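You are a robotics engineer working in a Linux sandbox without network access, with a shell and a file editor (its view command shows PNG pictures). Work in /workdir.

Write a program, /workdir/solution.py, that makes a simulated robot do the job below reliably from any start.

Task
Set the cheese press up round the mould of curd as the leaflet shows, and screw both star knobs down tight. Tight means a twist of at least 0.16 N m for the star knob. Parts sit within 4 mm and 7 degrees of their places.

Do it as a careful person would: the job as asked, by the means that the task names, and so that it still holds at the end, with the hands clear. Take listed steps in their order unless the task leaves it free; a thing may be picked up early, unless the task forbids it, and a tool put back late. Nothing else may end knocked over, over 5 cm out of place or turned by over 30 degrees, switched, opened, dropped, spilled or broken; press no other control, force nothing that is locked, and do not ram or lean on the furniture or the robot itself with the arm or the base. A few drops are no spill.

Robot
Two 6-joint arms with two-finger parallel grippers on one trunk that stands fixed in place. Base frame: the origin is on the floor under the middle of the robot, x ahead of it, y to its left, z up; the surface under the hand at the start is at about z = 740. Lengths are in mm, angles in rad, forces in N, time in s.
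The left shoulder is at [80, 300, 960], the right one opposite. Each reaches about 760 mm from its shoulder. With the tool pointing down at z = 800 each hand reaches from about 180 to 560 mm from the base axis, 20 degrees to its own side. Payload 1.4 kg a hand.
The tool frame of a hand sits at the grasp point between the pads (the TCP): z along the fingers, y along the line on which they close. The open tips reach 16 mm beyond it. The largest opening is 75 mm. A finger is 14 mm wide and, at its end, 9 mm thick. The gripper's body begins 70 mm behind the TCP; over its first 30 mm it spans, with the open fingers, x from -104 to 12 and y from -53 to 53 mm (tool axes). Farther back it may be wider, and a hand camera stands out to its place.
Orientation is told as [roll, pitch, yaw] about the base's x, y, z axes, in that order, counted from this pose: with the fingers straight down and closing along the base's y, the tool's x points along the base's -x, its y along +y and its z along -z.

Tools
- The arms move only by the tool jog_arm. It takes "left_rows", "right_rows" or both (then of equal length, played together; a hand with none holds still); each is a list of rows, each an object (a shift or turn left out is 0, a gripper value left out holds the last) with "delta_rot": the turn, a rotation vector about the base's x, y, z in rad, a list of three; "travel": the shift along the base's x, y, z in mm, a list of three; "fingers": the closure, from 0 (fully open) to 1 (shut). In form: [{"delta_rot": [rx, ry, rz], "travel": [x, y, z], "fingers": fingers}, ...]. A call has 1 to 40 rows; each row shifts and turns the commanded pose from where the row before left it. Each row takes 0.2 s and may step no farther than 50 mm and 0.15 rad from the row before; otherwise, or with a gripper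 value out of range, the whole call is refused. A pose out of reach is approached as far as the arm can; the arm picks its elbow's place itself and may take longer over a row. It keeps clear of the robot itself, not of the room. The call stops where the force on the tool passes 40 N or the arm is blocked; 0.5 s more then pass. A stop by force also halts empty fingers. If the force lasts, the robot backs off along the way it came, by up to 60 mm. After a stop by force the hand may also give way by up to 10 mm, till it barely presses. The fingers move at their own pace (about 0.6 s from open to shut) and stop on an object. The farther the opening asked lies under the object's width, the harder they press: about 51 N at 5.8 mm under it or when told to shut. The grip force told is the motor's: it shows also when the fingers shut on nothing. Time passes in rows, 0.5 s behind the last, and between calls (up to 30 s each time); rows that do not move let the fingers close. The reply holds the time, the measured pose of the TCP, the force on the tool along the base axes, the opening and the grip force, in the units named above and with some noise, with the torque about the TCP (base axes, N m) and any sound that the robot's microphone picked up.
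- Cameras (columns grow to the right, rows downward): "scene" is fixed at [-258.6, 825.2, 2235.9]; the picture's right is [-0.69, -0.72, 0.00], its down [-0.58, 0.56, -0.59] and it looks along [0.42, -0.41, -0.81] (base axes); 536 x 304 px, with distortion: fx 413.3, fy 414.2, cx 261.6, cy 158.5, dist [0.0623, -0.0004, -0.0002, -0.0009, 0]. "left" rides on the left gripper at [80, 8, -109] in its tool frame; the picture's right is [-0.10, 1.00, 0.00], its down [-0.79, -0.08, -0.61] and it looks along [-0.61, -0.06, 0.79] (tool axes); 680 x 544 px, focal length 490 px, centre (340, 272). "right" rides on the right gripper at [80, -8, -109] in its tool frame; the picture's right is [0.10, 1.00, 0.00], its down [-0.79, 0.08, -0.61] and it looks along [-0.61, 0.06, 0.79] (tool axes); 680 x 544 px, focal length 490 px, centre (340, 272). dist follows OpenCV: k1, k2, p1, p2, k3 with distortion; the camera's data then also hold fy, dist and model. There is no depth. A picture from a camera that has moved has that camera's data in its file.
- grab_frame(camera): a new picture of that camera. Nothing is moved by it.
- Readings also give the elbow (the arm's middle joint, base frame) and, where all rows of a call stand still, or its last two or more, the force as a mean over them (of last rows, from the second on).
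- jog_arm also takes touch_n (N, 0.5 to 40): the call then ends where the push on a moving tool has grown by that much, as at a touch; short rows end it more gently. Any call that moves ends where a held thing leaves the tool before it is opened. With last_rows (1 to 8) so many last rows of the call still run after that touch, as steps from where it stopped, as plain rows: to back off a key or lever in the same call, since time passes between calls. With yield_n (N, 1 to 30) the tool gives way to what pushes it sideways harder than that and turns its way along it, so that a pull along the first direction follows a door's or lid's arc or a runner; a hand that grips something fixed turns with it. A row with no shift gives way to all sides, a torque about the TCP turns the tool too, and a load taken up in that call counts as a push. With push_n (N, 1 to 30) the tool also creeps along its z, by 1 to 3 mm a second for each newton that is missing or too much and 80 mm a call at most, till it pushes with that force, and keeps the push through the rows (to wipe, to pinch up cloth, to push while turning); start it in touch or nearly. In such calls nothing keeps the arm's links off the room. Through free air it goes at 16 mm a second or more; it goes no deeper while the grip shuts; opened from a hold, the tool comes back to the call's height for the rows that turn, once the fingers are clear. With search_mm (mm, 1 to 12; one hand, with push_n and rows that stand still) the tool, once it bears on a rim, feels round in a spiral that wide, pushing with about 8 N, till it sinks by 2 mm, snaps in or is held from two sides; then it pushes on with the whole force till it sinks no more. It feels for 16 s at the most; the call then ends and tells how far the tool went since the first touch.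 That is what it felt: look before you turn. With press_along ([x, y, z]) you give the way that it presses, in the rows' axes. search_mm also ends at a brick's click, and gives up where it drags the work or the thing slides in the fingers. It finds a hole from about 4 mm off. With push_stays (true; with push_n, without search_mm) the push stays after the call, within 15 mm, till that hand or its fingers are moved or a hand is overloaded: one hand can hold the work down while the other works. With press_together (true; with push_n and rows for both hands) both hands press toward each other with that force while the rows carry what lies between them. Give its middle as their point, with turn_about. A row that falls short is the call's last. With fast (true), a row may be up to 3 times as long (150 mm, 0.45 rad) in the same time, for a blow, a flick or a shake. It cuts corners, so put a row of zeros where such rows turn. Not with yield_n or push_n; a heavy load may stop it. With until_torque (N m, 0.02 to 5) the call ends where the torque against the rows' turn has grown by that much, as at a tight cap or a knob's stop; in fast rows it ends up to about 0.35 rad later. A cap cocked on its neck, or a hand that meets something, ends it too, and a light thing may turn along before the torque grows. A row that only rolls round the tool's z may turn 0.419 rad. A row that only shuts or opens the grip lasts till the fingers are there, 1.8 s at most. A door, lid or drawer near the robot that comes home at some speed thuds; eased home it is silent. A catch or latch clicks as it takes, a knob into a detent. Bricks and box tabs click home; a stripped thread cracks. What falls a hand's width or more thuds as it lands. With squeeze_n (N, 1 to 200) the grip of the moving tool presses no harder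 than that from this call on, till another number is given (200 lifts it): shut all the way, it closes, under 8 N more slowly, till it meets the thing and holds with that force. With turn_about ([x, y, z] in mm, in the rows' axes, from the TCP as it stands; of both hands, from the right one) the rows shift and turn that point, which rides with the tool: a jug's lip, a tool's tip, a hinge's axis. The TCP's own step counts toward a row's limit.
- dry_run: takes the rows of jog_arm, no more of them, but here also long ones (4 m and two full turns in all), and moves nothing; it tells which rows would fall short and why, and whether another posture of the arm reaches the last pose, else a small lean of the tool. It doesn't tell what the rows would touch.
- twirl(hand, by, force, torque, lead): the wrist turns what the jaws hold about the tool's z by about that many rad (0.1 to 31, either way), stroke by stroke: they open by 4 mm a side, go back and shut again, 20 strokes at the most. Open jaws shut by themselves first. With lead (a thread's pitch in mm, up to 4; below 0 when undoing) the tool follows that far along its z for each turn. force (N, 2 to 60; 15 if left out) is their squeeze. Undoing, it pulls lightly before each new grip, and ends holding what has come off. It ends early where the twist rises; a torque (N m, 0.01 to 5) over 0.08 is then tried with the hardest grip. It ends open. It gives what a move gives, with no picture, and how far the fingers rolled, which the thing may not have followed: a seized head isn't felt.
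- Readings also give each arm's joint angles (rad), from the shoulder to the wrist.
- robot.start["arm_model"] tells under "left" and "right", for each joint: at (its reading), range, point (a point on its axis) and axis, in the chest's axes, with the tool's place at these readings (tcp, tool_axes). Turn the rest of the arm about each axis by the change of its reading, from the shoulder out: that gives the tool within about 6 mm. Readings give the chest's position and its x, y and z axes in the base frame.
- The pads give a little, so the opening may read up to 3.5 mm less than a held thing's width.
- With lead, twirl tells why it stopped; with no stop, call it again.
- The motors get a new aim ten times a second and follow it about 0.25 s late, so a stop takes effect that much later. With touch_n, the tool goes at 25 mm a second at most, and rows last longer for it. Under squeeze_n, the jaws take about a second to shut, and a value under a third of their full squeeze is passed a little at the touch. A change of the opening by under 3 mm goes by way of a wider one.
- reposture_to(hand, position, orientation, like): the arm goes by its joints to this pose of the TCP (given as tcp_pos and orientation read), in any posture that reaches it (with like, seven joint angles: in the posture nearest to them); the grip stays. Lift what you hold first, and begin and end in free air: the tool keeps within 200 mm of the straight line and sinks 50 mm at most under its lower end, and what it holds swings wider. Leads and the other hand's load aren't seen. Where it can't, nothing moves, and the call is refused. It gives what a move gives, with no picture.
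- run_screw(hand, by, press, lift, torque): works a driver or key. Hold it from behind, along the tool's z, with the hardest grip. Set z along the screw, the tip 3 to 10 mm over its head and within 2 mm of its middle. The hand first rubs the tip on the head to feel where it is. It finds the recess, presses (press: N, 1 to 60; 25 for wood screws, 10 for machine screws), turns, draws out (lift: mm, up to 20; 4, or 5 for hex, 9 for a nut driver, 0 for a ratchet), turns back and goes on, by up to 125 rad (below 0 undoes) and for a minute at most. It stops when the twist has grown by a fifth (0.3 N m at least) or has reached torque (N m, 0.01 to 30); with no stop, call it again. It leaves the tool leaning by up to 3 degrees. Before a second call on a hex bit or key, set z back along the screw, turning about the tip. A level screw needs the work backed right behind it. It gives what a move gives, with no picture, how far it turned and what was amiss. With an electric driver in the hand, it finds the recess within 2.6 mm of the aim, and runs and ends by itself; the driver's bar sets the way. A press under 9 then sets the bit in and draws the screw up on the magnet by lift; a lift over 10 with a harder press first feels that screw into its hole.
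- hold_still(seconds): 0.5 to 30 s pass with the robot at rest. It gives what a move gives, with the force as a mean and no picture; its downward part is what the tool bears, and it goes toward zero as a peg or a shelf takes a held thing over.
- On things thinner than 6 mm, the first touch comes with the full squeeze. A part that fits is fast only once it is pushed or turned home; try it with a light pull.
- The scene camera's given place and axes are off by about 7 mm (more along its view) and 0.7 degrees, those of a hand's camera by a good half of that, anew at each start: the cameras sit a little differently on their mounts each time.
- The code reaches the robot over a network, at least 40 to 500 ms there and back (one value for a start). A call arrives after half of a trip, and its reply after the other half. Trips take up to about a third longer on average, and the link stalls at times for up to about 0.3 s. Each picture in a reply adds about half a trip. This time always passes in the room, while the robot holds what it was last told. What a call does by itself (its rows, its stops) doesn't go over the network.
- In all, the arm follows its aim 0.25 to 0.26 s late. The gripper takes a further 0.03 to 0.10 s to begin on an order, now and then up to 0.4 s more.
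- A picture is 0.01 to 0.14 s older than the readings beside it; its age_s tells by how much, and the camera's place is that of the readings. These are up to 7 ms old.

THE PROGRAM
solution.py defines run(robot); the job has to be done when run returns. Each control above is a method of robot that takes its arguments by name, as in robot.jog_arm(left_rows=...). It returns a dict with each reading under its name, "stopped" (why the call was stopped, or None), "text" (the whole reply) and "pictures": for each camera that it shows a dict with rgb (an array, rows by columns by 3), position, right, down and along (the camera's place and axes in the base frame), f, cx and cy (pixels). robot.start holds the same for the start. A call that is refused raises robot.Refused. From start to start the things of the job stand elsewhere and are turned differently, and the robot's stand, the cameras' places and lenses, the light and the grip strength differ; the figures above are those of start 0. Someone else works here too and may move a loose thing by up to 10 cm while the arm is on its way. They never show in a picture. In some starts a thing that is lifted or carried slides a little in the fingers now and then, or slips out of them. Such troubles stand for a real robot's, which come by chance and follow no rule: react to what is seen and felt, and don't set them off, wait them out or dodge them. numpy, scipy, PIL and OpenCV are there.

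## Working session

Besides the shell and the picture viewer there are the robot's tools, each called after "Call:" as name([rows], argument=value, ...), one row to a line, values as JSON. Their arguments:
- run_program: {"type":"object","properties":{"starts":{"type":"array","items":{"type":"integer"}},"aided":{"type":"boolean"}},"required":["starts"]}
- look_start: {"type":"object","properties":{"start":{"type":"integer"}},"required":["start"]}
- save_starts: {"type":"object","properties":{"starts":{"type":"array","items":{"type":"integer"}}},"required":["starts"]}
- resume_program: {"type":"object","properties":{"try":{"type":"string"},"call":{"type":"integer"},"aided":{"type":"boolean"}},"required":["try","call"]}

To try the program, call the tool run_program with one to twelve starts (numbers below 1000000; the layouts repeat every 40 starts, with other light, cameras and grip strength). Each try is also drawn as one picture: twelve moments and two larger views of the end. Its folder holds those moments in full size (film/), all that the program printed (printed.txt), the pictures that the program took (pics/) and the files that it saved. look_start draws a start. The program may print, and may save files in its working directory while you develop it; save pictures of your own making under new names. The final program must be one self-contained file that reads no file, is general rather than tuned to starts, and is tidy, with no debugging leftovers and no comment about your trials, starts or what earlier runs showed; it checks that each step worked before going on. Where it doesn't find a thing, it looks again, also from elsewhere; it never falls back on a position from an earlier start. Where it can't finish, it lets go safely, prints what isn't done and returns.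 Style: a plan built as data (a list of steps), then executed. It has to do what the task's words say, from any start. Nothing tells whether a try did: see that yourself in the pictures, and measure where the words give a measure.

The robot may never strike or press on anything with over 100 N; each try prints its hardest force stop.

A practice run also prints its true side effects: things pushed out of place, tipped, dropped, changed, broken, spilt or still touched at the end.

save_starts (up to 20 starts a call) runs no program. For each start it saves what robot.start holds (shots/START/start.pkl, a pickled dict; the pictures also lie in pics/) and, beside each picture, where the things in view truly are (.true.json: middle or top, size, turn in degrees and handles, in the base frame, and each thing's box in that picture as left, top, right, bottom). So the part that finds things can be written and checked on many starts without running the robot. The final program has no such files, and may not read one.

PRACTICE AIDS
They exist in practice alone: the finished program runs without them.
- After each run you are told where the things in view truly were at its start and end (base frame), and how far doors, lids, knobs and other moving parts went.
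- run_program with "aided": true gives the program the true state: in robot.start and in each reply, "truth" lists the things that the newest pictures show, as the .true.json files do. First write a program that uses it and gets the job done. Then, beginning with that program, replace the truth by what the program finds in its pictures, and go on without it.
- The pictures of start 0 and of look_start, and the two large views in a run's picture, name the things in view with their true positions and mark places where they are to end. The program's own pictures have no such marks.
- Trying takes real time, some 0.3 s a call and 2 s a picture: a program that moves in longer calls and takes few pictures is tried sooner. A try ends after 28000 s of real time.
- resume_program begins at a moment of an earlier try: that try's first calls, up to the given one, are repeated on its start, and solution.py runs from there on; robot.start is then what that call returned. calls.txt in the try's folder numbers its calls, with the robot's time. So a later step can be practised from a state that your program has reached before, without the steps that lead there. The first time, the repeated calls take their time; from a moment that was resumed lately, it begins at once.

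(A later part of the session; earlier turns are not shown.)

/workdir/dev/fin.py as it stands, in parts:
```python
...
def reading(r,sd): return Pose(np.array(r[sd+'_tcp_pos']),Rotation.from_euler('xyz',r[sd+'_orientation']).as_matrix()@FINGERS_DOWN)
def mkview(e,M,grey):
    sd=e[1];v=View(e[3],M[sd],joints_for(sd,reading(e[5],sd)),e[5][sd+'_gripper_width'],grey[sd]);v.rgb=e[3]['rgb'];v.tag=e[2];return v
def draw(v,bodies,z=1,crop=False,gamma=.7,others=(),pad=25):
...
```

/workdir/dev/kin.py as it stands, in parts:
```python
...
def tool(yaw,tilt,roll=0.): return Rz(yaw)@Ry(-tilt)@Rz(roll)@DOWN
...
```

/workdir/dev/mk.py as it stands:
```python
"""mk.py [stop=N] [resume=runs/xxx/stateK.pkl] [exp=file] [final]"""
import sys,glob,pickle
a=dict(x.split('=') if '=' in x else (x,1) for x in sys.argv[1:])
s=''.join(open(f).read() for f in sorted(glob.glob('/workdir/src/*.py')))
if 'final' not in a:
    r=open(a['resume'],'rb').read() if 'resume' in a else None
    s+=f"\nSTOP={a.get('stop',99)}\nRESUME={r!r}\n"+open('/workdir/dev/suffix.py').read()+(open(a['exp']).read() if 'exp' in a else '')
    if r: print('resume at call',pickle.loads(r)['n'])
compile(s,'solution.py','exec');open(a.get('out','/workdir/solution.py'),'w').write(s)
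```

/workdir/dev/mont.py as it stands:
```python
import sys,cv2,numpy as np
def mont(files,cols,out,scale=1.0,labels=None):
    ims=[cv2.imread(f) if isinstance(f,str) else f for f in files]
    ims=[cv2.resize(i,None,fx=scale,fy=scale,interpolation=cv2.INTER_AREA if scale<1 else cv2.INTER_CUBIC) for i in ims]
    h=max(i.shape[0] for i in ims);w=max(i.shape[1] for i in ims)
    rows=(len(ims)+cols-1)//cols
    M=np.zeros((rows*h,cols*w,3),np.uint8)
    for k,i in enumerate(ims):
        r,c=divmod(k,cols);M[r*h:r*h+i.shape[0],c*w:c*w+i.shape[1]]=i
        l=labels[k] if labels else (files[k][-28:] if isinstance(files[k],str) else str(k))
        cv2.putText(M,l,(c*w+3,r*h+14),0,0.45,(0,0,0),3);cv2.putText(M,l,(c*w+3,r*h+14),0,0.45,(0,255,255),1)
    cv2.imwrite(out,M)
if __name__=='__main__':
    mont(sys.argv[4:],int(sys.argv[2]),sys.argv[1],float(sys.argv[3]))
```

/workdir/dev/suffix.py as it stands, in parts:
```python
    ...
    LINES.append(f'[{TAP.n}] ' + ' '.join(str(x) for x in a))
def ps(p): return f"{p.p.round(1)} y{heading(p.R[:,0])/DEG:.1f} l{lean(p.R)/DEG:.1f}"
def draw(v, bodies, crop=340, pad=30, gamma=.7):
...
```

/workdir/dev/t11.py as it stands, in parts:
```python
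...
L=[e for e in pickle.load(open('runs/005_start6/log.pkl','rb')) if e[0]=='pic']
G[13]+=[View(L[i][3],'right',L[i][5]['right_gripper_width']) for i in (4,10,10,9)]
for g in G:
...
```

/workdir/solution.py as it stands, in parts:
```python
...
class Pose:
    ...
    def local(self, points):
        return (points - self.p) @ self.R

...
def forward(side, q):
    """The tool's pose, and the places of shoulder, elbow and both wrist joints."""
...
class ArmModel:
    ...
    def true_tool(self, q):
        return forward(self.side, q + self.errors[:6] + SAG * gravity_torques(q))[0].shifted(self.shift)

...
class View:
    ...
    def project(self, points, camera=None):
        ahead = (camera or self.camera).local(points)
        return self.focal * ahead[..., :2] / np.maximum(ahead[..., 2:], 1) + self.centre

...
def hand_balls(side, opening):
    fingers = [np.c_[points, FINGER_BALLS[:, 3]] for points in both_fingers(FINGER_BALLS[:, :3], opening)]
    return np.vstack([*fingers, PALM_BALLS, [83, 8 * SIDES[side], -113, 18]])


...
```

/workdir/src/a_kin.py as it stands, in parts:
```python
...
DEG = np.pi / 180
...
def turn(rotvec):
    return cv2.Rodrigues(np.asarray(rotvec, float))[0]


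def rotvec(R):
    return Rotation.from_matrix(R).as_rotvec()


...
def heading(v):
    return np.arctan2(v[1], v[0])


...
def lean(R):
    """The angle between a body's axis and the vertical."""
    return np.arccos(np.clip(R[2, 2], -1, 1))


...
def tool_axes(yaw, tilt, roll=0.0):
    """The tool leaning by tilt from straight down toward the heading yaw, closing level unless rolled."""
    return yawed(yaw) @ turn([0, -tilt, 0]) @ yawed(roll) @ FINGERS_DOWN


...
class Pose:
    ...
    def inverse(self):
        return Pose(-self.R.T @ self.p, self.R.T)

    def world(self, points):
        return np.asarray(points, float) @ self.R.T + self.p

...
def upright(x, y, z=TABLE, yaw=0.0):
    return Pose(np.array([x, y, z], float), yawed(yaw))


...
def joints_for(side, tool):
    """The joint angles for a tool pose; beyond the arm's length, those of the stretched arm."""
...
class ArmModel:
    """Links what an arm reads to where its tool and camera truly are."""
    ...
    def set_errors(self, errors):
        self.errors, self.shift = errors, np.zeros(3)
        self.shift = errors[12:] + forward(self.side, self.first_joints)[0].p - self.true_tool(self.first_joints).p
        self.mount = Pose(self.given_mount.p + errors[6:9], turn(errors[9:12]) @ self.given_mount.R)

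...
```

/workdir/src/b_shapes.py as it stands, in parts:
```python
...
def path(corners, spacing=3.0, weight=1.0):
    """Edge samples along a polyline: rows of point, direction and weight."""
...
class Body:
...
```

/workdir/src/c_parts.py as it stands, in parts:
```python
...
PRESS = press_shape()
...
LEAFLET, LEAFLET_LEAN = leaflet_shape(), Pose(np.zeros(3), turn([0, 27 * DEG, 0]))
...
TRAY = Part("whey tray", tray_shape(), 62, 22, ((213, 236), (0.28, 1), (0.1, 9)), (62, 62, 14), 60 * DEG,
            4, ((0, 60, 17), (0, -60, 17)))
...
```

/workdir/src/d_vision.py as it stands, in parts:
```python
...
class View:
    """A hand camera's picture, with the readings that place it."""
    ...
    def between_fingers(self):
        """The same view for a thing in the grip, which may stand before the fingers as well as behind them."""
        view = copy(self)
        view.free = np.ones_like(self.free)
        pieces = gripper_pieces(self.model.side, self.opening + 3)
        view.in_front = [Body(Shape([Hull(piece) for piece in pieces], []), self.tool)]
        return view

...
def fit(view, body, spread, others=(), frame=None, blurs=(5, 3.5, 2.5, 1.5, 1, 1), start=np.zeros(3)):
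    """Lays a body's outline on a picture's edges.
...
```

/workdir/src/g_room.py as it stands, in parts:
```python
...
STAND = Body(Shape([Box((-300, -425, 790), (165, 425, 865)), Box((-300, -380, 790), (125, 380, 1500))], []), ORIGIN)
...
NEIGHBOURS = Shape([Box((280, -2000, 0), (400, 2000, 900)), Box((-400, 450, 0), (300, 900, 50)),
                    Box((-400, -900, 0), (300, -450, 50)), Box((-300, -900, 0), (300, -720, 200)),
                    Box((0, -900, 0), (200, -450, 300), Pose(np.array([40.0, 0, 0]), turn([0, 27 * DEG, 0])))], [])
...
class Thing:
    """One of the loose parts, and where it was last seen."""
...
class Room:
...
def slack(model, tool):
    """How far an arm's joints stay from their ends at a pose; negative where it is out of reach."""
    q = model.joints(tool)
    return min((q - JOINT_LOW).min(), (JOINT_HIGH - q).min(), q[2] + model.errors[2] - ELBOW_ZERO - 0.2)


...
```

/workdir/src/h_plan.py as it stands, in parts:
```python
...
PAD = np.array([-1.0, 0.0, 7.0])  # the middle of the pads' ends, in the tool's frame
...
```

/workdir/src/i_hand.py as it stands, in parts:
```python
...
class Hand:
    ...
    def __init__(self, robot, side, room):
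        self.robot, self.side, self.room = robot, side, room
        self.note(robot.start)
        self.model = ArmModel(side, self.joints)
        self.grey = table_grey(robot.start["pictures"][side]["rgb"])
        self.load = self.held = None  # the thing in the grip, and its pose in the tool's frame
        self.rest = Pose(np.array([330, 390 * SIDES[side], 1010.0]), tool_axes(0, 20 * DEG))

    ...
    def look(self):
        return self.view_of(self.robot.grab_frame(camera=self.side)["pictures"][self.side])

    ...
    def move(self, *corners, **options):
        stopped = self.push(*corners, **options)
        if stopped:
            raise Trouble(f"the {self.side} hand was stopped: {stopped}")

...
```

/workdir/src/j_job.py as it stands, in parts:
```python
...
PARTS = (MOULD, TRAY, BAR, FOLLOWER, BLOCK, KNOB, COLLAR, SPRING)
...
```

```bash
cd /workdir; cat > dev/ov.py <<'E'
import sys,glob;sys.path.insert(0,'/workdir/dev')
from mont import mont
import os,re
d=sys.argv[1];d=d if '/' in d else sorted(glob.glob(f'/workdir/runs/{d}*'))[-1]
lo,hi=(int(sys.argv[3]),int(sys.argv[4])) if len(sys.argv)>4 else (0,9999)
F=[f for f in sorted(glob.glob(d+'/ov/*.png')) if re.search(sys.argv[2],os.path.basename(f)) and lo<=int(os.path.basename(f).split('_')[0])<=hi]
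import cv2
I=[cv2.imread(f) for f in F];S=int(sys.argv[5]) if len(sys.argv)>5 else 380
I=[cv2.resize(i,None,fx=S/i.shape[1],fy=S/i.shape[1],interpolation=cv2.INTER_AREA if S<i.shape[1] else cv2.INTER_CUBIC) for i in I]
mont(I,min(len(I),1560//S),'/workdir/dev/m1.png',1,[os.path.basename(f)[:-4] for f in F]);print(len(F))
E
cat runs/008_start17/lines.txt | cut -c1-230 | head -90; python dev/ov.py 008 'match|load|assem'
```

```text
[1]   mv l 1 [400. 298. 998.] err [ 0.  -2.5 -0.8] [-0.1  0.4 -0.3] F [2.1, -0.4, 0.0] w 74.9  
[2]   mv r 1 [ 398. -300.  998.] err [-1.2  0.  -2.2] [-0.1  0.5  0.1] F [0.8, -0.1, -0.9] w 75.0  
[3]   mv r 1 [ 330. -390. 1010.] err [ 3.  -4.1 -0.2] [ 0.1 -0.3 -0.2] F [1.9, 0.1, 1.3] w 75.0  
[4]   mv l 1 [ 341.   88. 1003.] err [2.  1.4 4.8] [-0.4 -0.5  0.5] F [-0.1, -0.3, -1.0] w 74.9  
[6]   mv l 1 [ 289.   35. 1001.] err [-1.7  0.6 -3.1] [ 0.3  0.2 -0.2] F [0.2, 1.3, -0.3] w 74.9  
[8]   mv l 1 [ 402.  141. 1009.] err [ 0.   0.8 -1.7] [ 0.1 -0.  -0.1] F [-1.1, 0.3, -0.9] w 74.9  
[10]   mv l 1 [ 363.  100. 1000.] err [ 0.1  0.5 -0.6] [-0.3  0.4 -0.2] F [0.3, 1.0, -0.5] w 74.9  
[12]   mv l 1 [ 352.   74. 1000.] err [0.4 0.8 3.3] [ 0.  -0.4  0.2] F [4.6, -3.0, 2.9] w 74.9  
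[14]   mv l 1 [ 330.  390. 1010.] err [ 0.1 -3.  -4.4] [0.2 0.1 0.1] F [0.1, -1.6, -1.6] w 74.9  
[15]   mv r 1 [ 318.  -45. 1003.] err [-1.8  4.4  2.3] [0.4 0.1 0.2] F [2.7, 1.9, 2.3] w 75.0  
[17]   mv r 1 [ 290.   53. 1004.] err [ 2.2 -2.8 -0.2] [-0.2 -0.  -0. ] F [-3.7, -7.3, -4.9] w 75.0  
[19]   mv r 1 [ 367. -121. 1027.] err [-2.   2.1 -1.4] [-0.4 -0.2 -0.2] F [-1.3, 0.1, -1.4] w 75.0  
[21]   mv r 1 [ 302.  -50. 1019.] err [ 2.  -0.3  1.3] [0.3 0.1 0.4] F [-0.2, -1.7, -0.7] w 75.0  
[23]   mv r 1 [ 283.   -7. 1019.] err [-0.4 -2.1 -0.1] [ 0.1 -0.2  0.2] F [1.9, 1.3, -0.1] w 75.0  
[24]  scan 3s knob(473,-135)~5 knob(384,-170)~4 coll(336,-109)~4 coll(369,-249)~5 spri(310,-180)~4 spri(464,-232)~9 spri(310,-180)~7
[24]  scan 3s knob(473,-135)~5 knob(384,-170)~4 coll(336,-109)~4 coll(369,-249)~5 spri(310,-180)~4 spri(464,-232)~9 spri(310,-180)~7 bar(310,32)~8
[24]  scan 3s knob(473,-135)~5 knob(384,-170)~4 coll(336,-109)~4 coll(369,-249)~5 spri(310,-180)~4 spri(464,-232)~4 spri(310,-180)~7 bar(310,32)~8
[24]  scan 4s knob(472,-136)~4 knob(384,-170)~4 coll(336,-109)~4 coll(369,-249)~5 spri(310,-180)~4 spri(464,-232)~4 spri(310,-180)~7 bar(310,32)~8 moul(510,313)~5 tray(347,228)~10
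[24]  scan 3s knob(472,-136)~4 knob(384,-170)~4 coll(336,-109)~4 coll(369,-249)~5 spri(310,-180)~4 spri(464,-232)~4 spri(310,-180)~7 bar(310,32)~8 moul(510,313)~5 tray(348,228)~4
[25]   mv r 1 [ 338. -138.  956.] err [-2.5  2.3  2.2] [-0.2 -0.  -0.4] F [-4.2, -2.5, -2.0] w 75.0  
[26]  scan 3s knob(471,-139)~3 knob(383,-174)~3 coll(335,-112)~3 coll(368,-251)~3 spri(310,-180)~4 spri(464,-232)~4 spri(310,-180)~7 bar(310,32)~8 moul(510,313)~5 tray(348,228)~4
[27]   mv r 1 [ 326. -302.  956.] err [ 2.3  0.5 -1.1] [-0.   0.5 -0.3] F [1.0, 0.5, 0.9] w 75.0  
[28]  scan 4s knob(470,-141)~4 knob(382,-176)~3 coll(335,-112)~3 coll(368,-252)~3 spri(310,-180)~4 spri(463,-236)~3 spri(310,-180)~7 bar(310,32)~8 moul(510,313)~5 tray(348,228)~4
[29]   mv r 1 [260. -34. 956.] err [-0.3 -2.6  1.9] [ 0.3 -0.1  0.3] F [-1.0, -1.7, -0.1] w 75.0  
[30]  scan 7s knob(470,-141)~4 knob(382,-176)~3 coll(335,-112)~3 coll(368,-252)~3 spri(310,-180)~4 spri(463,-236)~3 spri(310,-180)~7 bar(309,33)~3 moul(510,313)~5 tray(348,228)~4
[31]   mv r 1 [ 330. -390. 1010.] err [-1.4  1.1 -1.3] [-0.3  0.1 -0.1] F [0.7, 0.2, 0.4] w 75.0  
[32]   mv l 1 [333. 249. 953.] err [-4.1  0.8  2.8] [-0.2 -0.2 -0.2] F [-3.1, 0.5, -1.1] w 74.9  
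[33]  scan 3s knob(470,-141)~4 knob(382,-176)~3 coll(335,-112)~3 coll(368,-252)~3 spri(310,-180)~4 spri(463,-236)~3 spri(310,-180)~7 bar(309,33)~3 moul(510,313)~5 tray(348,228)~4 bloc(355,404)~13
[34]   mv l 1 [474. 248. 940.] err [1.9 1.1 1.3] [-0.1  0.1  0.1] F [6.3, -1.3, 1.7] w 74.9  
[35]  scan 2s knob(470,-141)~4 knob(382,-176)~3 coll(335,-112)~3 coll(368,-252)~3 spri(310,-180)~4 spri(463,-236)~3 spri(310,-180)~7 bar(309,33)~3 moul(510,316)~4 tray(348,228)~4 bloc(355,404)~13 foll(636,362)~7
[36]   mv l 1 [475. 379. 940.] err [2.2 0.9 0.4] [ 0.4 -0.   0.3] F [-2.1, -0.5, 0.2] w 74.9  
[37]  scan 3s knob(470,-141)~4 knob(382,-176)~3 coll(335,-112)~3 coll(368,-252)~3 spri(310,-180)~4 spri(463,-236)~3 spri(310,-180)~7 bar(309,33)~3 moul(510,316)~4 tray(348,228)~4 bloc(355,404)~13 foll(635,360)~3
[38]   mv l 1 [366. 385. 961.] err [-0.4 -3.1 -3.4] [-0.4  0.2 -0.3] F [2.9, 0.9, 1.3] w 74.9  
[39]  scan 1s knob(470,-141)~4 knob(382,-176)~3 coll(335,-112)~3 coll(368,-252)~3 spri(310,-180)~4 spri(463,-236)~3 spri(310,-180)~7 bar(309,33)~3 moul(510,316)~4 tray(348,228)~4 bloc(353,404)~3 foll(635,360)~3
[40]   mv l 1 [254. 121. 953.] err [-2.2  3.2  1.6] [-0.3  0.3  0.5] F [-2.4, 1.3, -1.2] w 74.9  
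[41]  scan 6s knob(471,-136)~4 knob(382,-176)~3 coll(335,-112)~3 coll(368,-252)~3 spri(310,-180)~4 spri(463,-236)~3 spri(310,-180)~7 bar(309,33)~3 moul(510,316)~4 tray(348,228)~4 bloc(353,404)~3 foll(635,360)~3
[41] STATE 0
[42]   mv l 1 [307. 232. 900.] err [2.5 0.9 1.3] [ 0.1 -0.1 -0.4] F [-0.6, 1.2, -0.2] w 74.9  
[43]  scan 7s knob(471,-136)~4 knob(382,-176)~3 coll(335,-112)~3 coll(368,-252)~3 spri(310,-180)~4 spri(463,-236)~3 spri(310,-180)~7 bar(309,33)~3 moul(510,316)~4 tray(346,228)~3 bloc(353,404)~3 foll(635,360)~3
[43] plan whey tray [346.4 227.6 737.9] y31.8 l0.0 left tilt 0 cost 1.6 yaw -78>-100 direct 8s
[44]   mv l 1 [288. 216. 812.] err [-0.5 -3.1 -1.3] [-0.2 -0.2  0.5] F [2.3, -0.7, 0.0] w 74.9  
[45]   open l 28 -> 28.4 0.0 
[46]  match whey tray [345.8 225.6 738.7] y31.7 l0.1 shift [-0.6 -2.   0.8] 0.86 0.96
[47]   mv l 2 [287. 214. 763.] err [ 1.5 -0.7  2.5] [ 0.1 -0.2 -0. ] F [0.0, -0.2, 1.4] w 28.4  
[48]   mv l 1 [287. 214. 763.] err [-0.3  0.3 -0.3] [ 0.2 -0.1 -0. ] F [0.0, -0.3, 0.9] w 28.4  
[49]  match whey tray [345.9 226.1 739.2] y31.7 l0.1 shift [0.1 0.4 0.5] 0.76 0.89
[50]   open l 0 -> 4.4 50.0 
[51]   mv l 1 [286. 215. 787.] err [-3.2  1.5 -3.2] [ 0.4  0.6 -0.1] F [1.0, -0.3, -1.5] w 4.4  
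[52]   mv l 3 [395.  57. 809.] err [-5.2 -0.5  9.3] [ 0.   0.7 -0.7] F [-5.5, 2.2, 0.9] w 4.4  
[53]  load shift [0. 0. 0.] turn [0. 0. 0.] 0.37
[53]  assembly [0.6 0.6 0.2] 0.66 n52
[54]   mv l 1 [395.  57. 803.] err [-4.7 -0.8 13.3] [ 0.1  0.2 -0.4] F [-9.7, 5.5, 5.4] w 4.3  
[55]  load shift [0. 0. 0.] turn [0. 0. 0.] 0.35
[55]  assembly [0.6 0.4 0.2] 0.47 n52
[56]   mv l 1 [395.  57. 800.] err [-4.1 -0.1 15.3] [ 0.2  0.2 -0.3] F [-6.8, 2.8, 8.6] w 4.3  
[57]   mv l 1 [395.  57. 798.] err [-3.9 -0.5 15.6] [ 0.1  0.2 -0.4] F [-14.8, 8.2, 12.6] w 4.3  
[58]   mv l 1 [395.  57. 774.] err [-14.2   5.4  44.1] [ 1.6  2.4 -0.7] F [-2.3, 1.0, 2.4] w 4.3 stopped in row 7 (left hand): the force on the tool changed by as much as was asked; the commanded pose now lies on the row's line, a
[59]   open l 14 -> 13.5 0.0 
[60]   mv l 1 [381.  63. 868.] err [  9.3  -7.3 -13.8] [-1.2 -1.2 -0.1] F [0.0, 0.4, -1.2] w 13.5  
[61]  assembly [-0.7 -0.2  0.2] 0.57 n176
[61] confirm whey tray left [-14.7   5.9  53. ] y9.4 l2.9 seen [-13.4   5.2  52.4] y9.5 l2.9
[61] STATE 1
[62]   mv l 2 [477. 309. 911.] err [ 0.2 -0.2  3.9] [ 0.4  0.  -0.1] F [-0.7, 0.1, 0.0] w 13.5  
[63]   open l 75 -> 74.9 0.1 
[64]  scan 2s knob(471,-136)~4 knob(382,-176)~3 coll(335,-112)~3 coll(368,-252)~3 spri(310,-180)~4 spri(463,-236)~3 spri(310,-180)~7 bar(309,33)~3 moul(509,316)~3 bloc(353,404)~3 foll(635,360)~3
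[64] plan mould [508.8 316.  737.7] y0.0 l0.1 left tilt 35 cost 1.4 yaw 0>-30 direct 7s
[65]   mv l 1 [475. 274. 854.] err [ 1.2  3.2 -2. ] [-0.1  0.4 -0. ] F [1.9, 0.6, -0.9] w 74.9  
[66]   open l 28 -> 27.6 0.1 
[67]  match mould None shift [ 6.1 10.5  1. ] 0.08 -0.07
[68]   mv l 1 [475. 274. 854.] err [-0.7  0.8 -0.4] [ 0.1 -0.1 -0.2] F [1.3, 0.8, -0.5] w 27.6  
[68] TROUBLE the mould is not where it was
[68] Traceback (most recent call last):
  File "solution.py", line 1580, in run
    else: real_run(TAP)
          ~~~~~~~~^^^^^
  File "solution.py", line 1457, in run
    job.do(step)
    ~~~~~~^^^^^^
  File "solution.py", line 1494, in <lambda>
    new = lambda *a, **k: f(old, *a, **k)
                          ~^^^^^^^^^^^^^^
  File "solution.py", line 1568, in _
    return old(s, step)
  File "solution.py", line 1444, in do
    self.take(hand, thing, carry.take)
    ~~~~~~~~~^^^^^^^^^^^^^^^^^^^^^^^^^
  File "solution.py", line 1379, in take
    raise Trouble(f"the {part.name} is not where it was")
<run_path>.Trouble: the mould is not where it was

8
```

View /workdir/dev/m1.png

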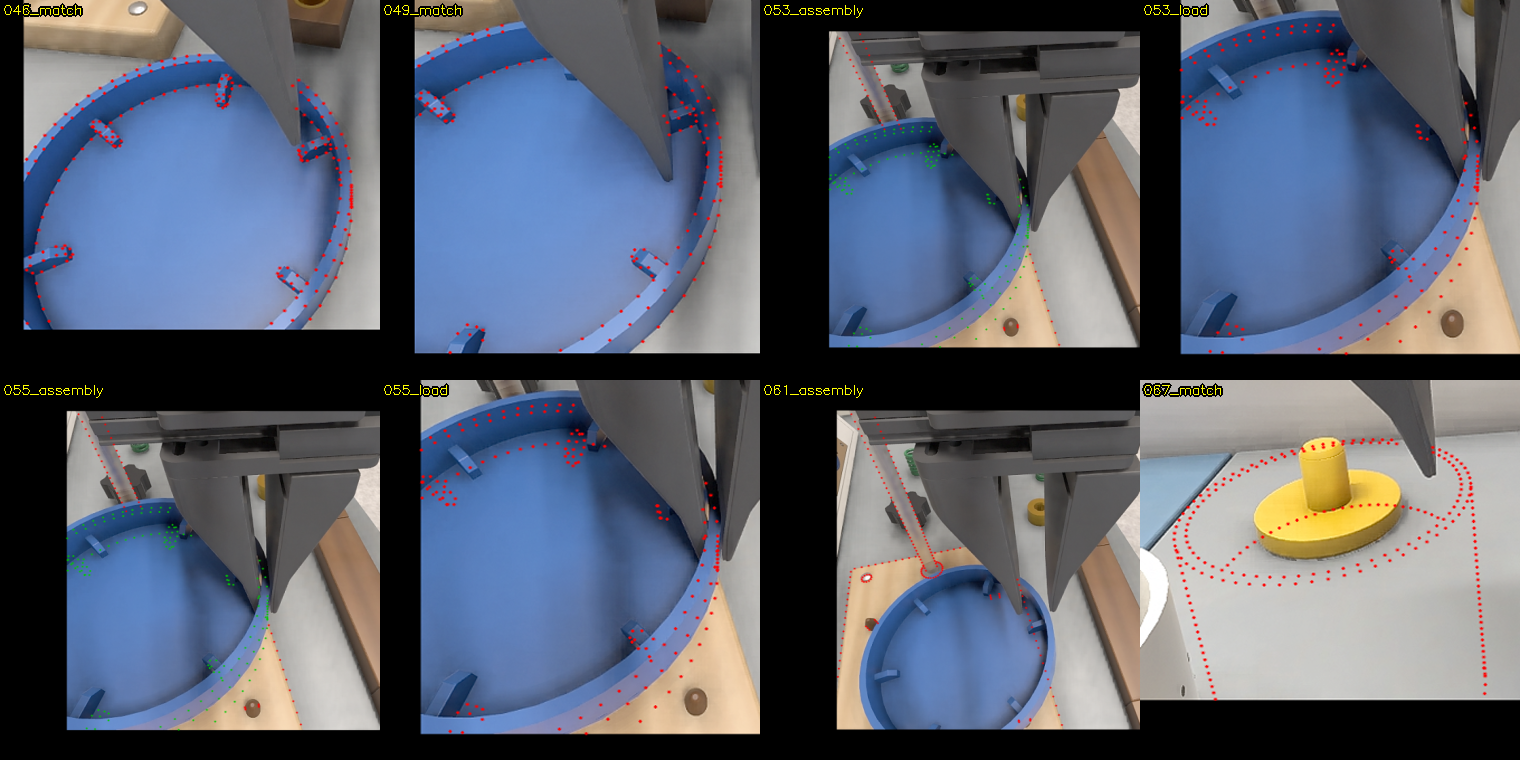

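```bash
cd /workdir; ls runs/008_start17/film; sed -n 44,62p runs/008_start17/calls.txt; python - <<'E'
import pickle
L=pickle.load(open('runs/008_start17/log.pkl','rb'))
for i in (51,52,54,56,57,58):
    r=L[i][2];print(i,r['left_tcp_pos'],r['left_wrist_force'],r['left_torque'],r['left_joint angles'],r['left_elbow'])
print(L[58][2]['stopped'])
E
python dev/mont.py dev/m1.png 3 1 runs/008_start17/film/*0[89]*.png runs/008_start17/film/*10*.png
```

```text
00_0s.png
01_12s.png
02_19s.png
03_33s.png
04_68s.png
05_81s.png
06_92s.png
07_110s.png
08_144s.png
09_161s.png
10_170s.png
11_194s.png
44 143.4 s jog_arm
45 145.1 s jog_arm
46 145.4 s grab_frame
47 148.8 s jog_arm
48 150.1 s jog_arm
49 150.4 s grab_frame
50 152.4 s jog_arm
51 154.1 s jog_arm
52 158.6 s jog_arm
53 158.9 s grab_frame
54 160.7 s jog_arm
55 161.0 s grab_frame
56 163.0 s jog_arm
57 164.2 s jog_arm
58 166.4 s jog_arm
59 167.8 s jog_arm
60 169.9 s jog_arm
61 170.2 s grab_frame
62 176.4 s jog_arm
51 [278.5, 209.2, 783.7] [1.0, -0.3, -1.5] [0.01, 0.02, 0.0] [0.511, 0.264, 0.0, 2.395, 0.447, 1.543, -0.826] [138.5, 255.8, 1217.9]
52 [383.6, 47.1, 820.0] [-5.5, 2.2, 0.9] [0.11, 0.14, 0.03] [0.74, 0.703, 0.0, 1.511, 0.881, 1.538, -0.988] [199.2, 170.2, 1160.7]
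54 [384.6, 47.6, 818.2] [-9.7, 5.5, 5.4] [0.28, 0.35, 0.02] [0.738, 0.705, 0.0, 1.515, 0.871, 1.543, -0.986] [199.2, 170.2, 1160.7]
56 [385.3, 48.1, 817.2] [-6.8, 2.8, 8.6] [0.5, 0.72, 0.03] [0.738, 0.709, 0.0, 1.515, 0.871, 1.545, -0.986] [201.2, 173.7, 1158.1]
57 [385.6, 47.7, 815.5] [-14.8, 8.2, 12.6] [0.68, 0.73, 0.0] [0.737, 0.712, 0.0, 1.517, 0.864, 1.543, -0.988] [201.2, 173.7, 1158.1]
58 [375.0, 53.7, 819.9] [-2.3, 1.0, 2.4] [0.27, 0.3, 0.0] [0.742, 0.702, 0.0, 1.518, 0.918, 1.538, -0.988] [201.1, 171.8, 1163.0]
stopped in row 7 (left hand): the force on the tool changed by as much as was asked; the commanded pose now lies on the row's line, as far along as the tool got
```

View /workdir/runs/008_start17/film.png

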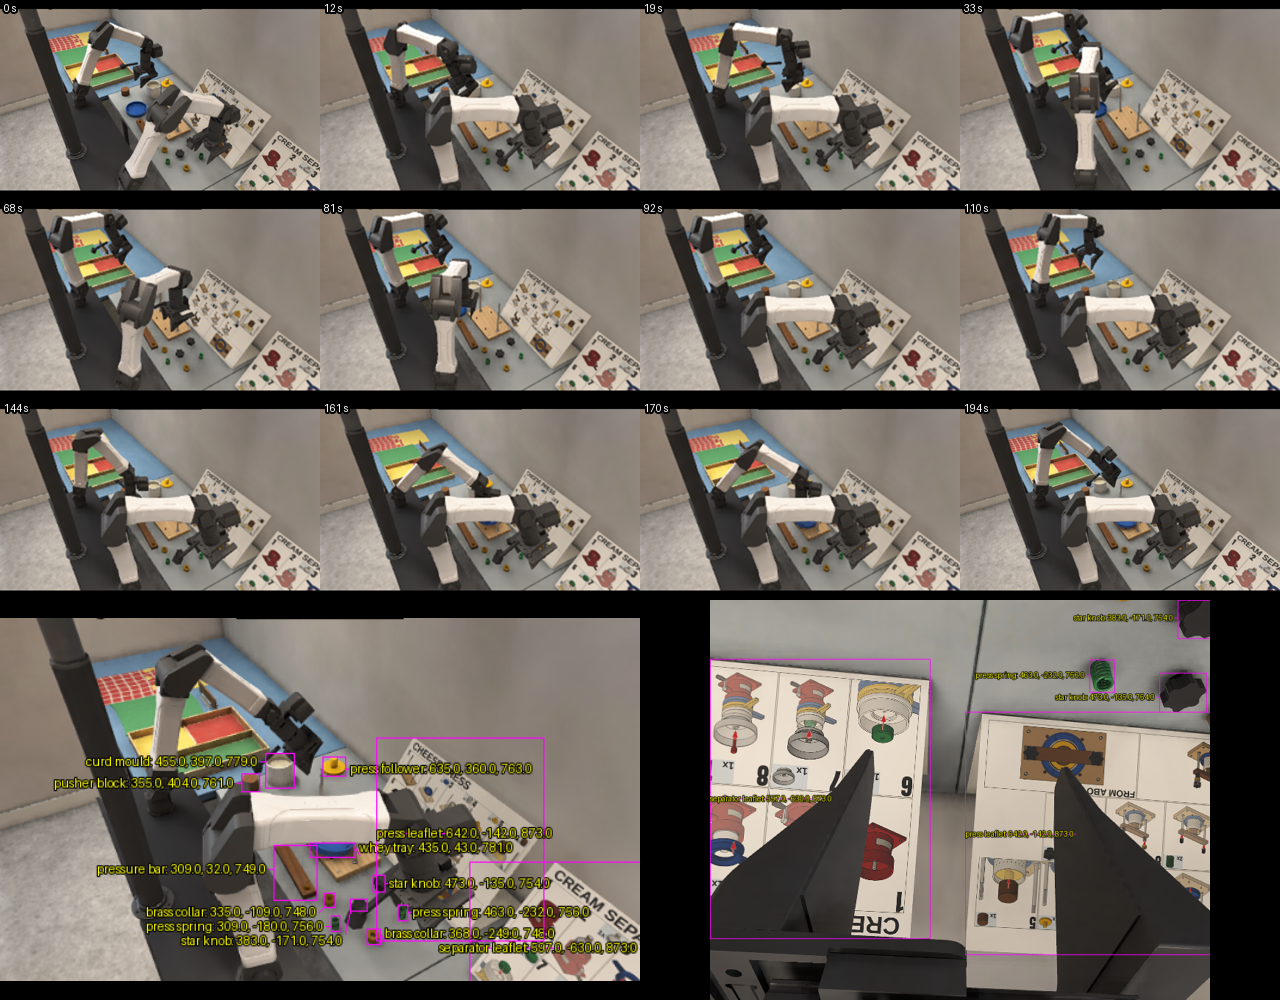

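```bash
cd /workdir; cat > dev/rp.py <<'E'
"""offline access to a run: from rp import *; R=Run('008'); R.view(53)"""
from fin import *
from PIL import Image
class Run:
    def __init__(s,d,state=None):
        s.d=d if '/' in d else sorted(glob.glob(f'/workdir/runs/{d}*'))[-1];s.L=pickle.load(open(s.d+'/log.pkl','rb'))
        S=sorted((pickle.load(open(f,'rb')) for f in glob.glob(s.d+'/state*.pkl')),key=lambda x:x['n']);s.S=S
        pics=sorted(int(f.split('/')[-1].split('_')[0]) for f in glob.glob(s.d+'/pics/*.png'));own=[i for i,e in enumerate(s.L) if e[0]=='grab_frame']
        s.n0=pics[-1]-own[-1] if own else 0
        st=S[0];s.M={};s.grey={}
        for sd,(q,e,g) in st['hands'].items(): s.M[sd]=ArmModel(sd,q);s.M[sd].set_errors(e);s.grey[sd]=g
        s.press=Pose(*st['press'])
    def room(s,n):
        st=[x for x in s.S if x['n']<=n][-1];r=Room();r.press=s.press
        r.fixtures=[STAND,Body(PRESS,r.press),Body(NEIGHBOURS,r.press),Body(LEAFLET,Pose(*st['leaf']))]
        r.things=[Thing([p for p in PARTS if p.name==nm][0],Pose(*p),d,f) for nm,p,d,f in st['things']];return r
    def reply(s,n): return next(e[2] for e in s.L[n-s.n0::-1] if 'left_tcp_pos' in e[2])
    def view(s,n):
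        e=s.L[n-s.n0];sd=e[1]['camera'];r=s.reply(n);pic=dict(e[2]['pictures'][sd],rgb=np.array(Image.open(f'{s.d}/pics/{n:03d}_{sd}.png').convert('RGB')))
        v=View(pic,s.M[sd],joints_for(sd,reading(r,sd)),r[sd+'_gripper_width'],s.grey[sd]);v.rgb=pic['rgb'];return v
def ps(p): return f"{p.p.round(1)} y{heading(p.R[:,0])/DEG:.1f} l{lean(p.R)/DEG:.1f}"
E
cat > dev/w1.py <<'E'
from rp import *
R=Run('008');v0=R.view(49);held=v0.tool.inverse()@upright(345.9,226.1,739.2,31.7*DEG);ims=[]
for n in (53,55):
    v=R.view(n).between_fingers();fr=Pose(v.tool.world(PAD),v.tool.R);res=[]
    for ax,ay in product(np.arange(-30,31,5),(-10,0,10)):
        g=fr@Pose(np.zeros(3),turn([ax*DEG,ay*DEG,0]))@fr.inverse()@v.tool@held
        m=fit(v,Body(TRAY.shape,g),[4,2,4,.1,.1,.1],frame=fr);res.append((m.score,ax,ay,m.pose))
    res.sort(key=lambda e:-e[0])
    for s,ax,ay,p in res[:3]: print(n,round(s,2),ax,ay,ps(p),rotvec((v.tool.inverse()@p).R@held.R.T)/DEG)
    ims.append(draw(v,[Body(TRAY.shape,res[0][3])]))
mont(ims+[cv2.resize(cv2.imread(R.d+'/film/09_161s.png')[60:260,100:400],None,fx=2.2,fy=2.2),cv2.resize(cv2.imread(R.d+'/film/04_68s.png')[100:300,200:500],None,fx=2.2,fy=2.2)],2,'dev/m1.png')
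E
python dev/w1.py
```

```text
Traceback (most recent call last):
  File "/workdir/dev/w1.py", line 2, in <module>
    R=Run('008');v0=R.view(49);held=v0.tool.inverse()@upright(345.9,226.1,739.2,31.7*DEG);ims=[]
                    ~~~~~~^^^^
  File "/workdir/dev/rp.py", line 19, in view
    e=s.L[n-s.n0];sd=e[1]['camera'];r=s.reply(n);pic=dict(e[2]['pictures'][sd],rgb=np.array(Image.open(f'{s.d}/pics/{n:03d}_{sd}.png').convert('RGB')))
                     ~~~~^^^^^^^^^^
KeyError: 'camera'
```

View /workdir/dev/m1.png

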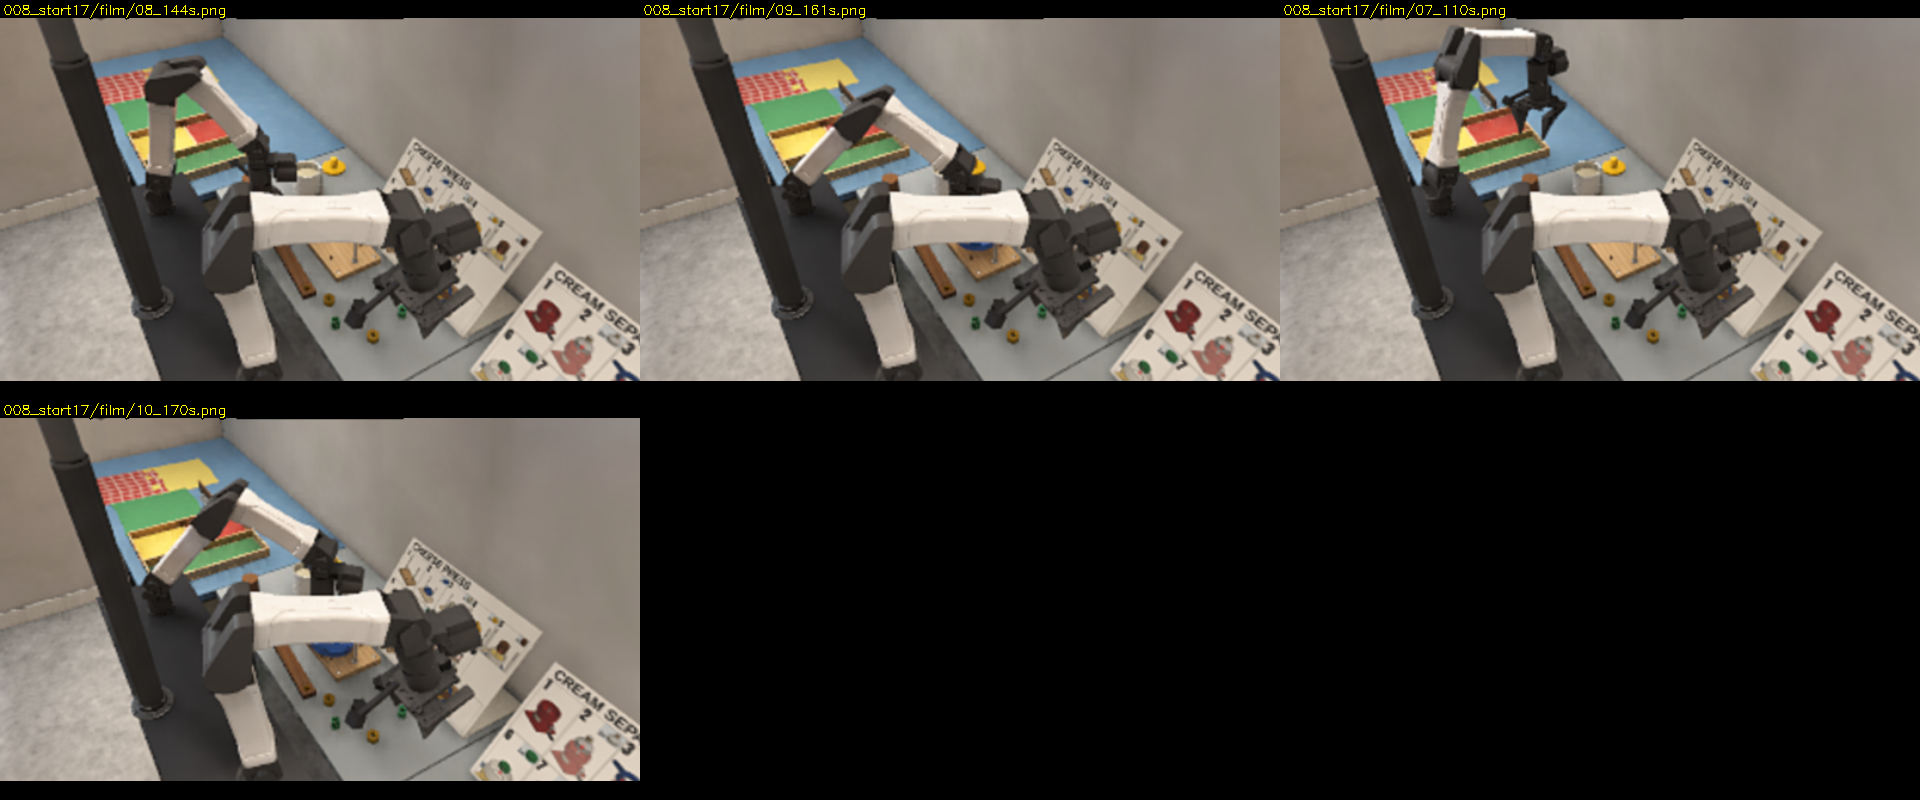

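```bash
cd /workdir; sed -i 's/pics=sorted(int(f.split(.\/.)\[-1\].split(._.)\[0\]) for f in glob.glob(s.d+.\/pics\/\*.png.))/pics=sorted(int(f.split("\/")[-1].split("_")[0]) for f in glob.glob(s.d+"\/pics\/*.png"))/' dev/rp.py; ls runs/008_start17/pics | tail -8; cat > dev/x1.py <<'E'
def experiment(job):
    L,Rr=job.hands['left'],job.hands['right']
    L.move(Pose(np.array([330,300,1030.]),tool_axes(0,20*DEG)))
    L.move(Pose(np.array([380,190,1100.]),tool_axes(-75*DEG,50*DEG)))
    for yaw,tilt,w in ((0,15,75),(60,15,75),(90,15,0),(-60,15,0)):
        Rr.move(Pose(np.array([370,-170,1000.]),tool_axes(yaw*DEG,tilt*DEG)),opening=w)
        L.look()
E
python dev/mk.py resume=runs/008_start17/state0.pkl exp=dev/x1.py; cat > dev/w2.py <<'E'
from fin import *
m=ArmModel('left',np.array([0,.473,1.623,1.049,1.57,0]));print(slack(m,Pose(np.array([380,190,1100.]),tool_axes(-75*DEG,50*DEG))))
m=ArmModel('right',np.array([0,.473,1.623,1.049,1.57,0]))
for yaw,tilt,w in ((0,15,75),(60,15,75),(90,15,0),(-60,15,0)): print(slack(m,Pose(np.array([370,-170,1000.]),tool_axes(yaw*DEG,tilt*DEG))))
E
python dev/w2.py
```

```text
071_left.json
071_left.png
078_left.json
078_left.png
081_left.json
081_left.png
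085_left.json
085_left.png
resume at call 41
0.1335517059864546
0.28058761552700817
0.2452954896831776
0.12664171896149057
0.04886576978018353
```

Call:
resume_program(try="008_start17", call=41)

```text
start 17: the program ran to its end; ended at 136 s after 10 calls; force stops 0; side effects: none; picture: runs/009_start17/film.png
truly, at the start (base frame, mm): whey tray middle [346.0, 228.0, 751.0], turned -88.0 degrees; curd mould middle [508.0, 314.0, 779.0], turned -157.0 degrees; press follower middle [635.0, 360.0, 763.0], turned 142.0 degrees; pusher block middle [355.0, 404.0, 761.0], turned 41.0 degrees; pressure bar middle [309.0, 32.0, 749.0], turned -95.0 degrees; press spring middle [309.0, -180.0, 756.0], turned -12.0 degrees; brass collar middle [368.0, -249.0, 748.0], turned -36.0 degrees; press spring middle [463.0, -232.0, 756.0], turned -160.0 degrees; brass collar middle [335.0, -109.0, 748.0], turned -5.0 degrees; star knob middle [473.0, -135.0, 754.0], turned 70.0 degrees; star knob middle [383.0, -171.0, 754.0], turned -144.0 degrees; press leaflet middle [642.0, -142.0, 873.0], turned -90.0 degrees; separator leaflet middle [597.0, -630.0, 873.0], turned -90.0 degrees; linen tray middle [288.0, 702.0, 758.0], turned -90.0 degrees
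truly, at the end (base frame, mm): curd mould middle [508.0, 314.0, 779.0], turned -157.0 degrees; pusher block middle [355.0, 404.0, 761.0], turned 41.0 degrees; pressure bar middle [309.0, 32.0, 749.0], turned -95.0 degrees; press spring middle [309.0, -180.0, 756.0], turned -12.0 degrees; brass collar middle [368.0, -249.0, 748.0], turned -36.0 degrees; press spring middle [463.0, -232.0, 756.0], turned -160.0 degrees; brass collar middle [335.0, -109.0, 748.0], turned -5.0 degrees; star knob middle [473.0, -135.0, 754.0], turned 70.0 degrees; star knob middle [383.0, -171.0, 754.0], turned -144.0 degrees; press leaflet middle [642.0, -142.0, 873.0], turned -90.0 degrees
calls 51 cpu 0 troubles []
```

```bash
cd /workdir; ls runs/009_start17 runs/009_start17/pics | tr '\n' ' '; cat > dev/rp.py <<'E'
"""offline access to a run: from rp import *; R=Run('008'); R.view(53)"""
from fin import *
from PIL import Image
class Run:
    def __init__(s,d):
        s.d=d if '/' in d else sorted(glob.glob(f'/workdir/runs/{d}*'))[-1];s.L=pickle.load(open(s.d+'/log.pkl','rb'))
        S=[pickle.load(open(f,'rb')) for f in glob.glob(s.d+'/state*.pkl')];g={}
        exec([l for l in open(s.d+'/solution.py') if l.startswith('RESUME=')][0],g);s.n0=0
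        if g['RESUME']: S.append(pickle.loads(g['RESUME']));s.n0=S[-1]['n']
        s.S=S=sorted(S,key=lambda x:x['n'])
        own=[i+s.n0 for i,e in enumerate(s.L) if e[0]=='grab_frame'];F=sorted(glob.glob(s.d+'/pics/*.png'),key=lambda f:int(f.split('/')[-1].split('_')[0]))
        s.files=dict(zip(own[::-1],F[::-1]));s.M={};s.grey={}
        if S:
            st=S[0]
            for sd,(q,e,g) in st['hands'].items(): s.M[sd]=ArmModel(sd,q);s.M[sd].set_errors(e);s.grey[sd]=g
            s.press=Pose(*st['press'])
    def room(s,n):
        st=[x for x in s.S if x['n']<=n][-1];r=Room();r.press=s.press
        r.fixtures=[STAND,Body(PRESS,r.press),Body(NEIGHBOURS,r.press),Body(LEAFLET,Pose(*st['leaf']))]
        r.things=[Thing([p for p in PARTS if p.name==nm][0],Pose(*p),d,f) for nm,p,d,f in st['things']];return r
    def reply(s,n): return next(e[2] for e in s.L[n-s.n0::-1] if 'left_tcp_pos' in e[2])
    def joints(s,n,sd): return joints_for(sd,reading(s.reply(n),sd))
    def view(s,n):
        e=s.L[n-s.n0];sd=e[1]['camera'];r=s.reply(n);pic=dict(e[2]['pictures'][sd],rgb=np.array(Image.open(s.files[n]).convert('RGB')))
        v=View(pic,s.M[sd],s.joints(n,sd),r[sd+'_gripper_width'],s.grey[sd]);v.rgb=pic['rgb'];return v
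def ps(p): return f"{p.p.round(1)} y{heading(p.R[:,0])/DEG:.1f} l{lean(p.R)/DEG:.1f}"
E
cat > dev/w3.py <<'E'
from rp import *
R=Run('009');ims=[]
for n in (45,47,49,51):
    v=R.view(n);img=(255*(v.rgb[:,:,::-1]/255.)**.5).astype(np.uint8).copy();q=R.joints(n,'right');m=R.M['right'];T=m.true_tool(q);b=hand_balls('right',R.reply(n)['right_gripper_width'])
    b=b[b[:,3]>9.5];C=np.c_[T.world(b[:,:3]),b[:,3]]
    C=np.vstack([C,arm_balls(m,T)]) if 'arm_balls' in globals() else np.vstack([C,np.c_[forward('right',q+m.errors[:6])[1][2:]+m.shift,[40,40]]])
    for c in C:
        u=v.project(c[:3]);cv2.circle(img,tuple(u.round().astype(int).tolist()),int(c[3]*490/v.camera.local(c[:3])[2]),(0,0,255),1,cv2.LINE_AA)
    ims.append(img[::-1,::-1].copy())
mont(ims,2,'dev/m1.png',1.1)
E
python dev/w3.py
```

```text
runs/009_start17: calls.txt film film.png lines.txt log.pkl pics printed.txt solution.py  runs/009_start17/pics: 054_left.json 054_left.png 060_left.json 060_left.png 062_left.json 062_left.png 065_left.json 065_left.png 068_left.json 068_left.png 
```

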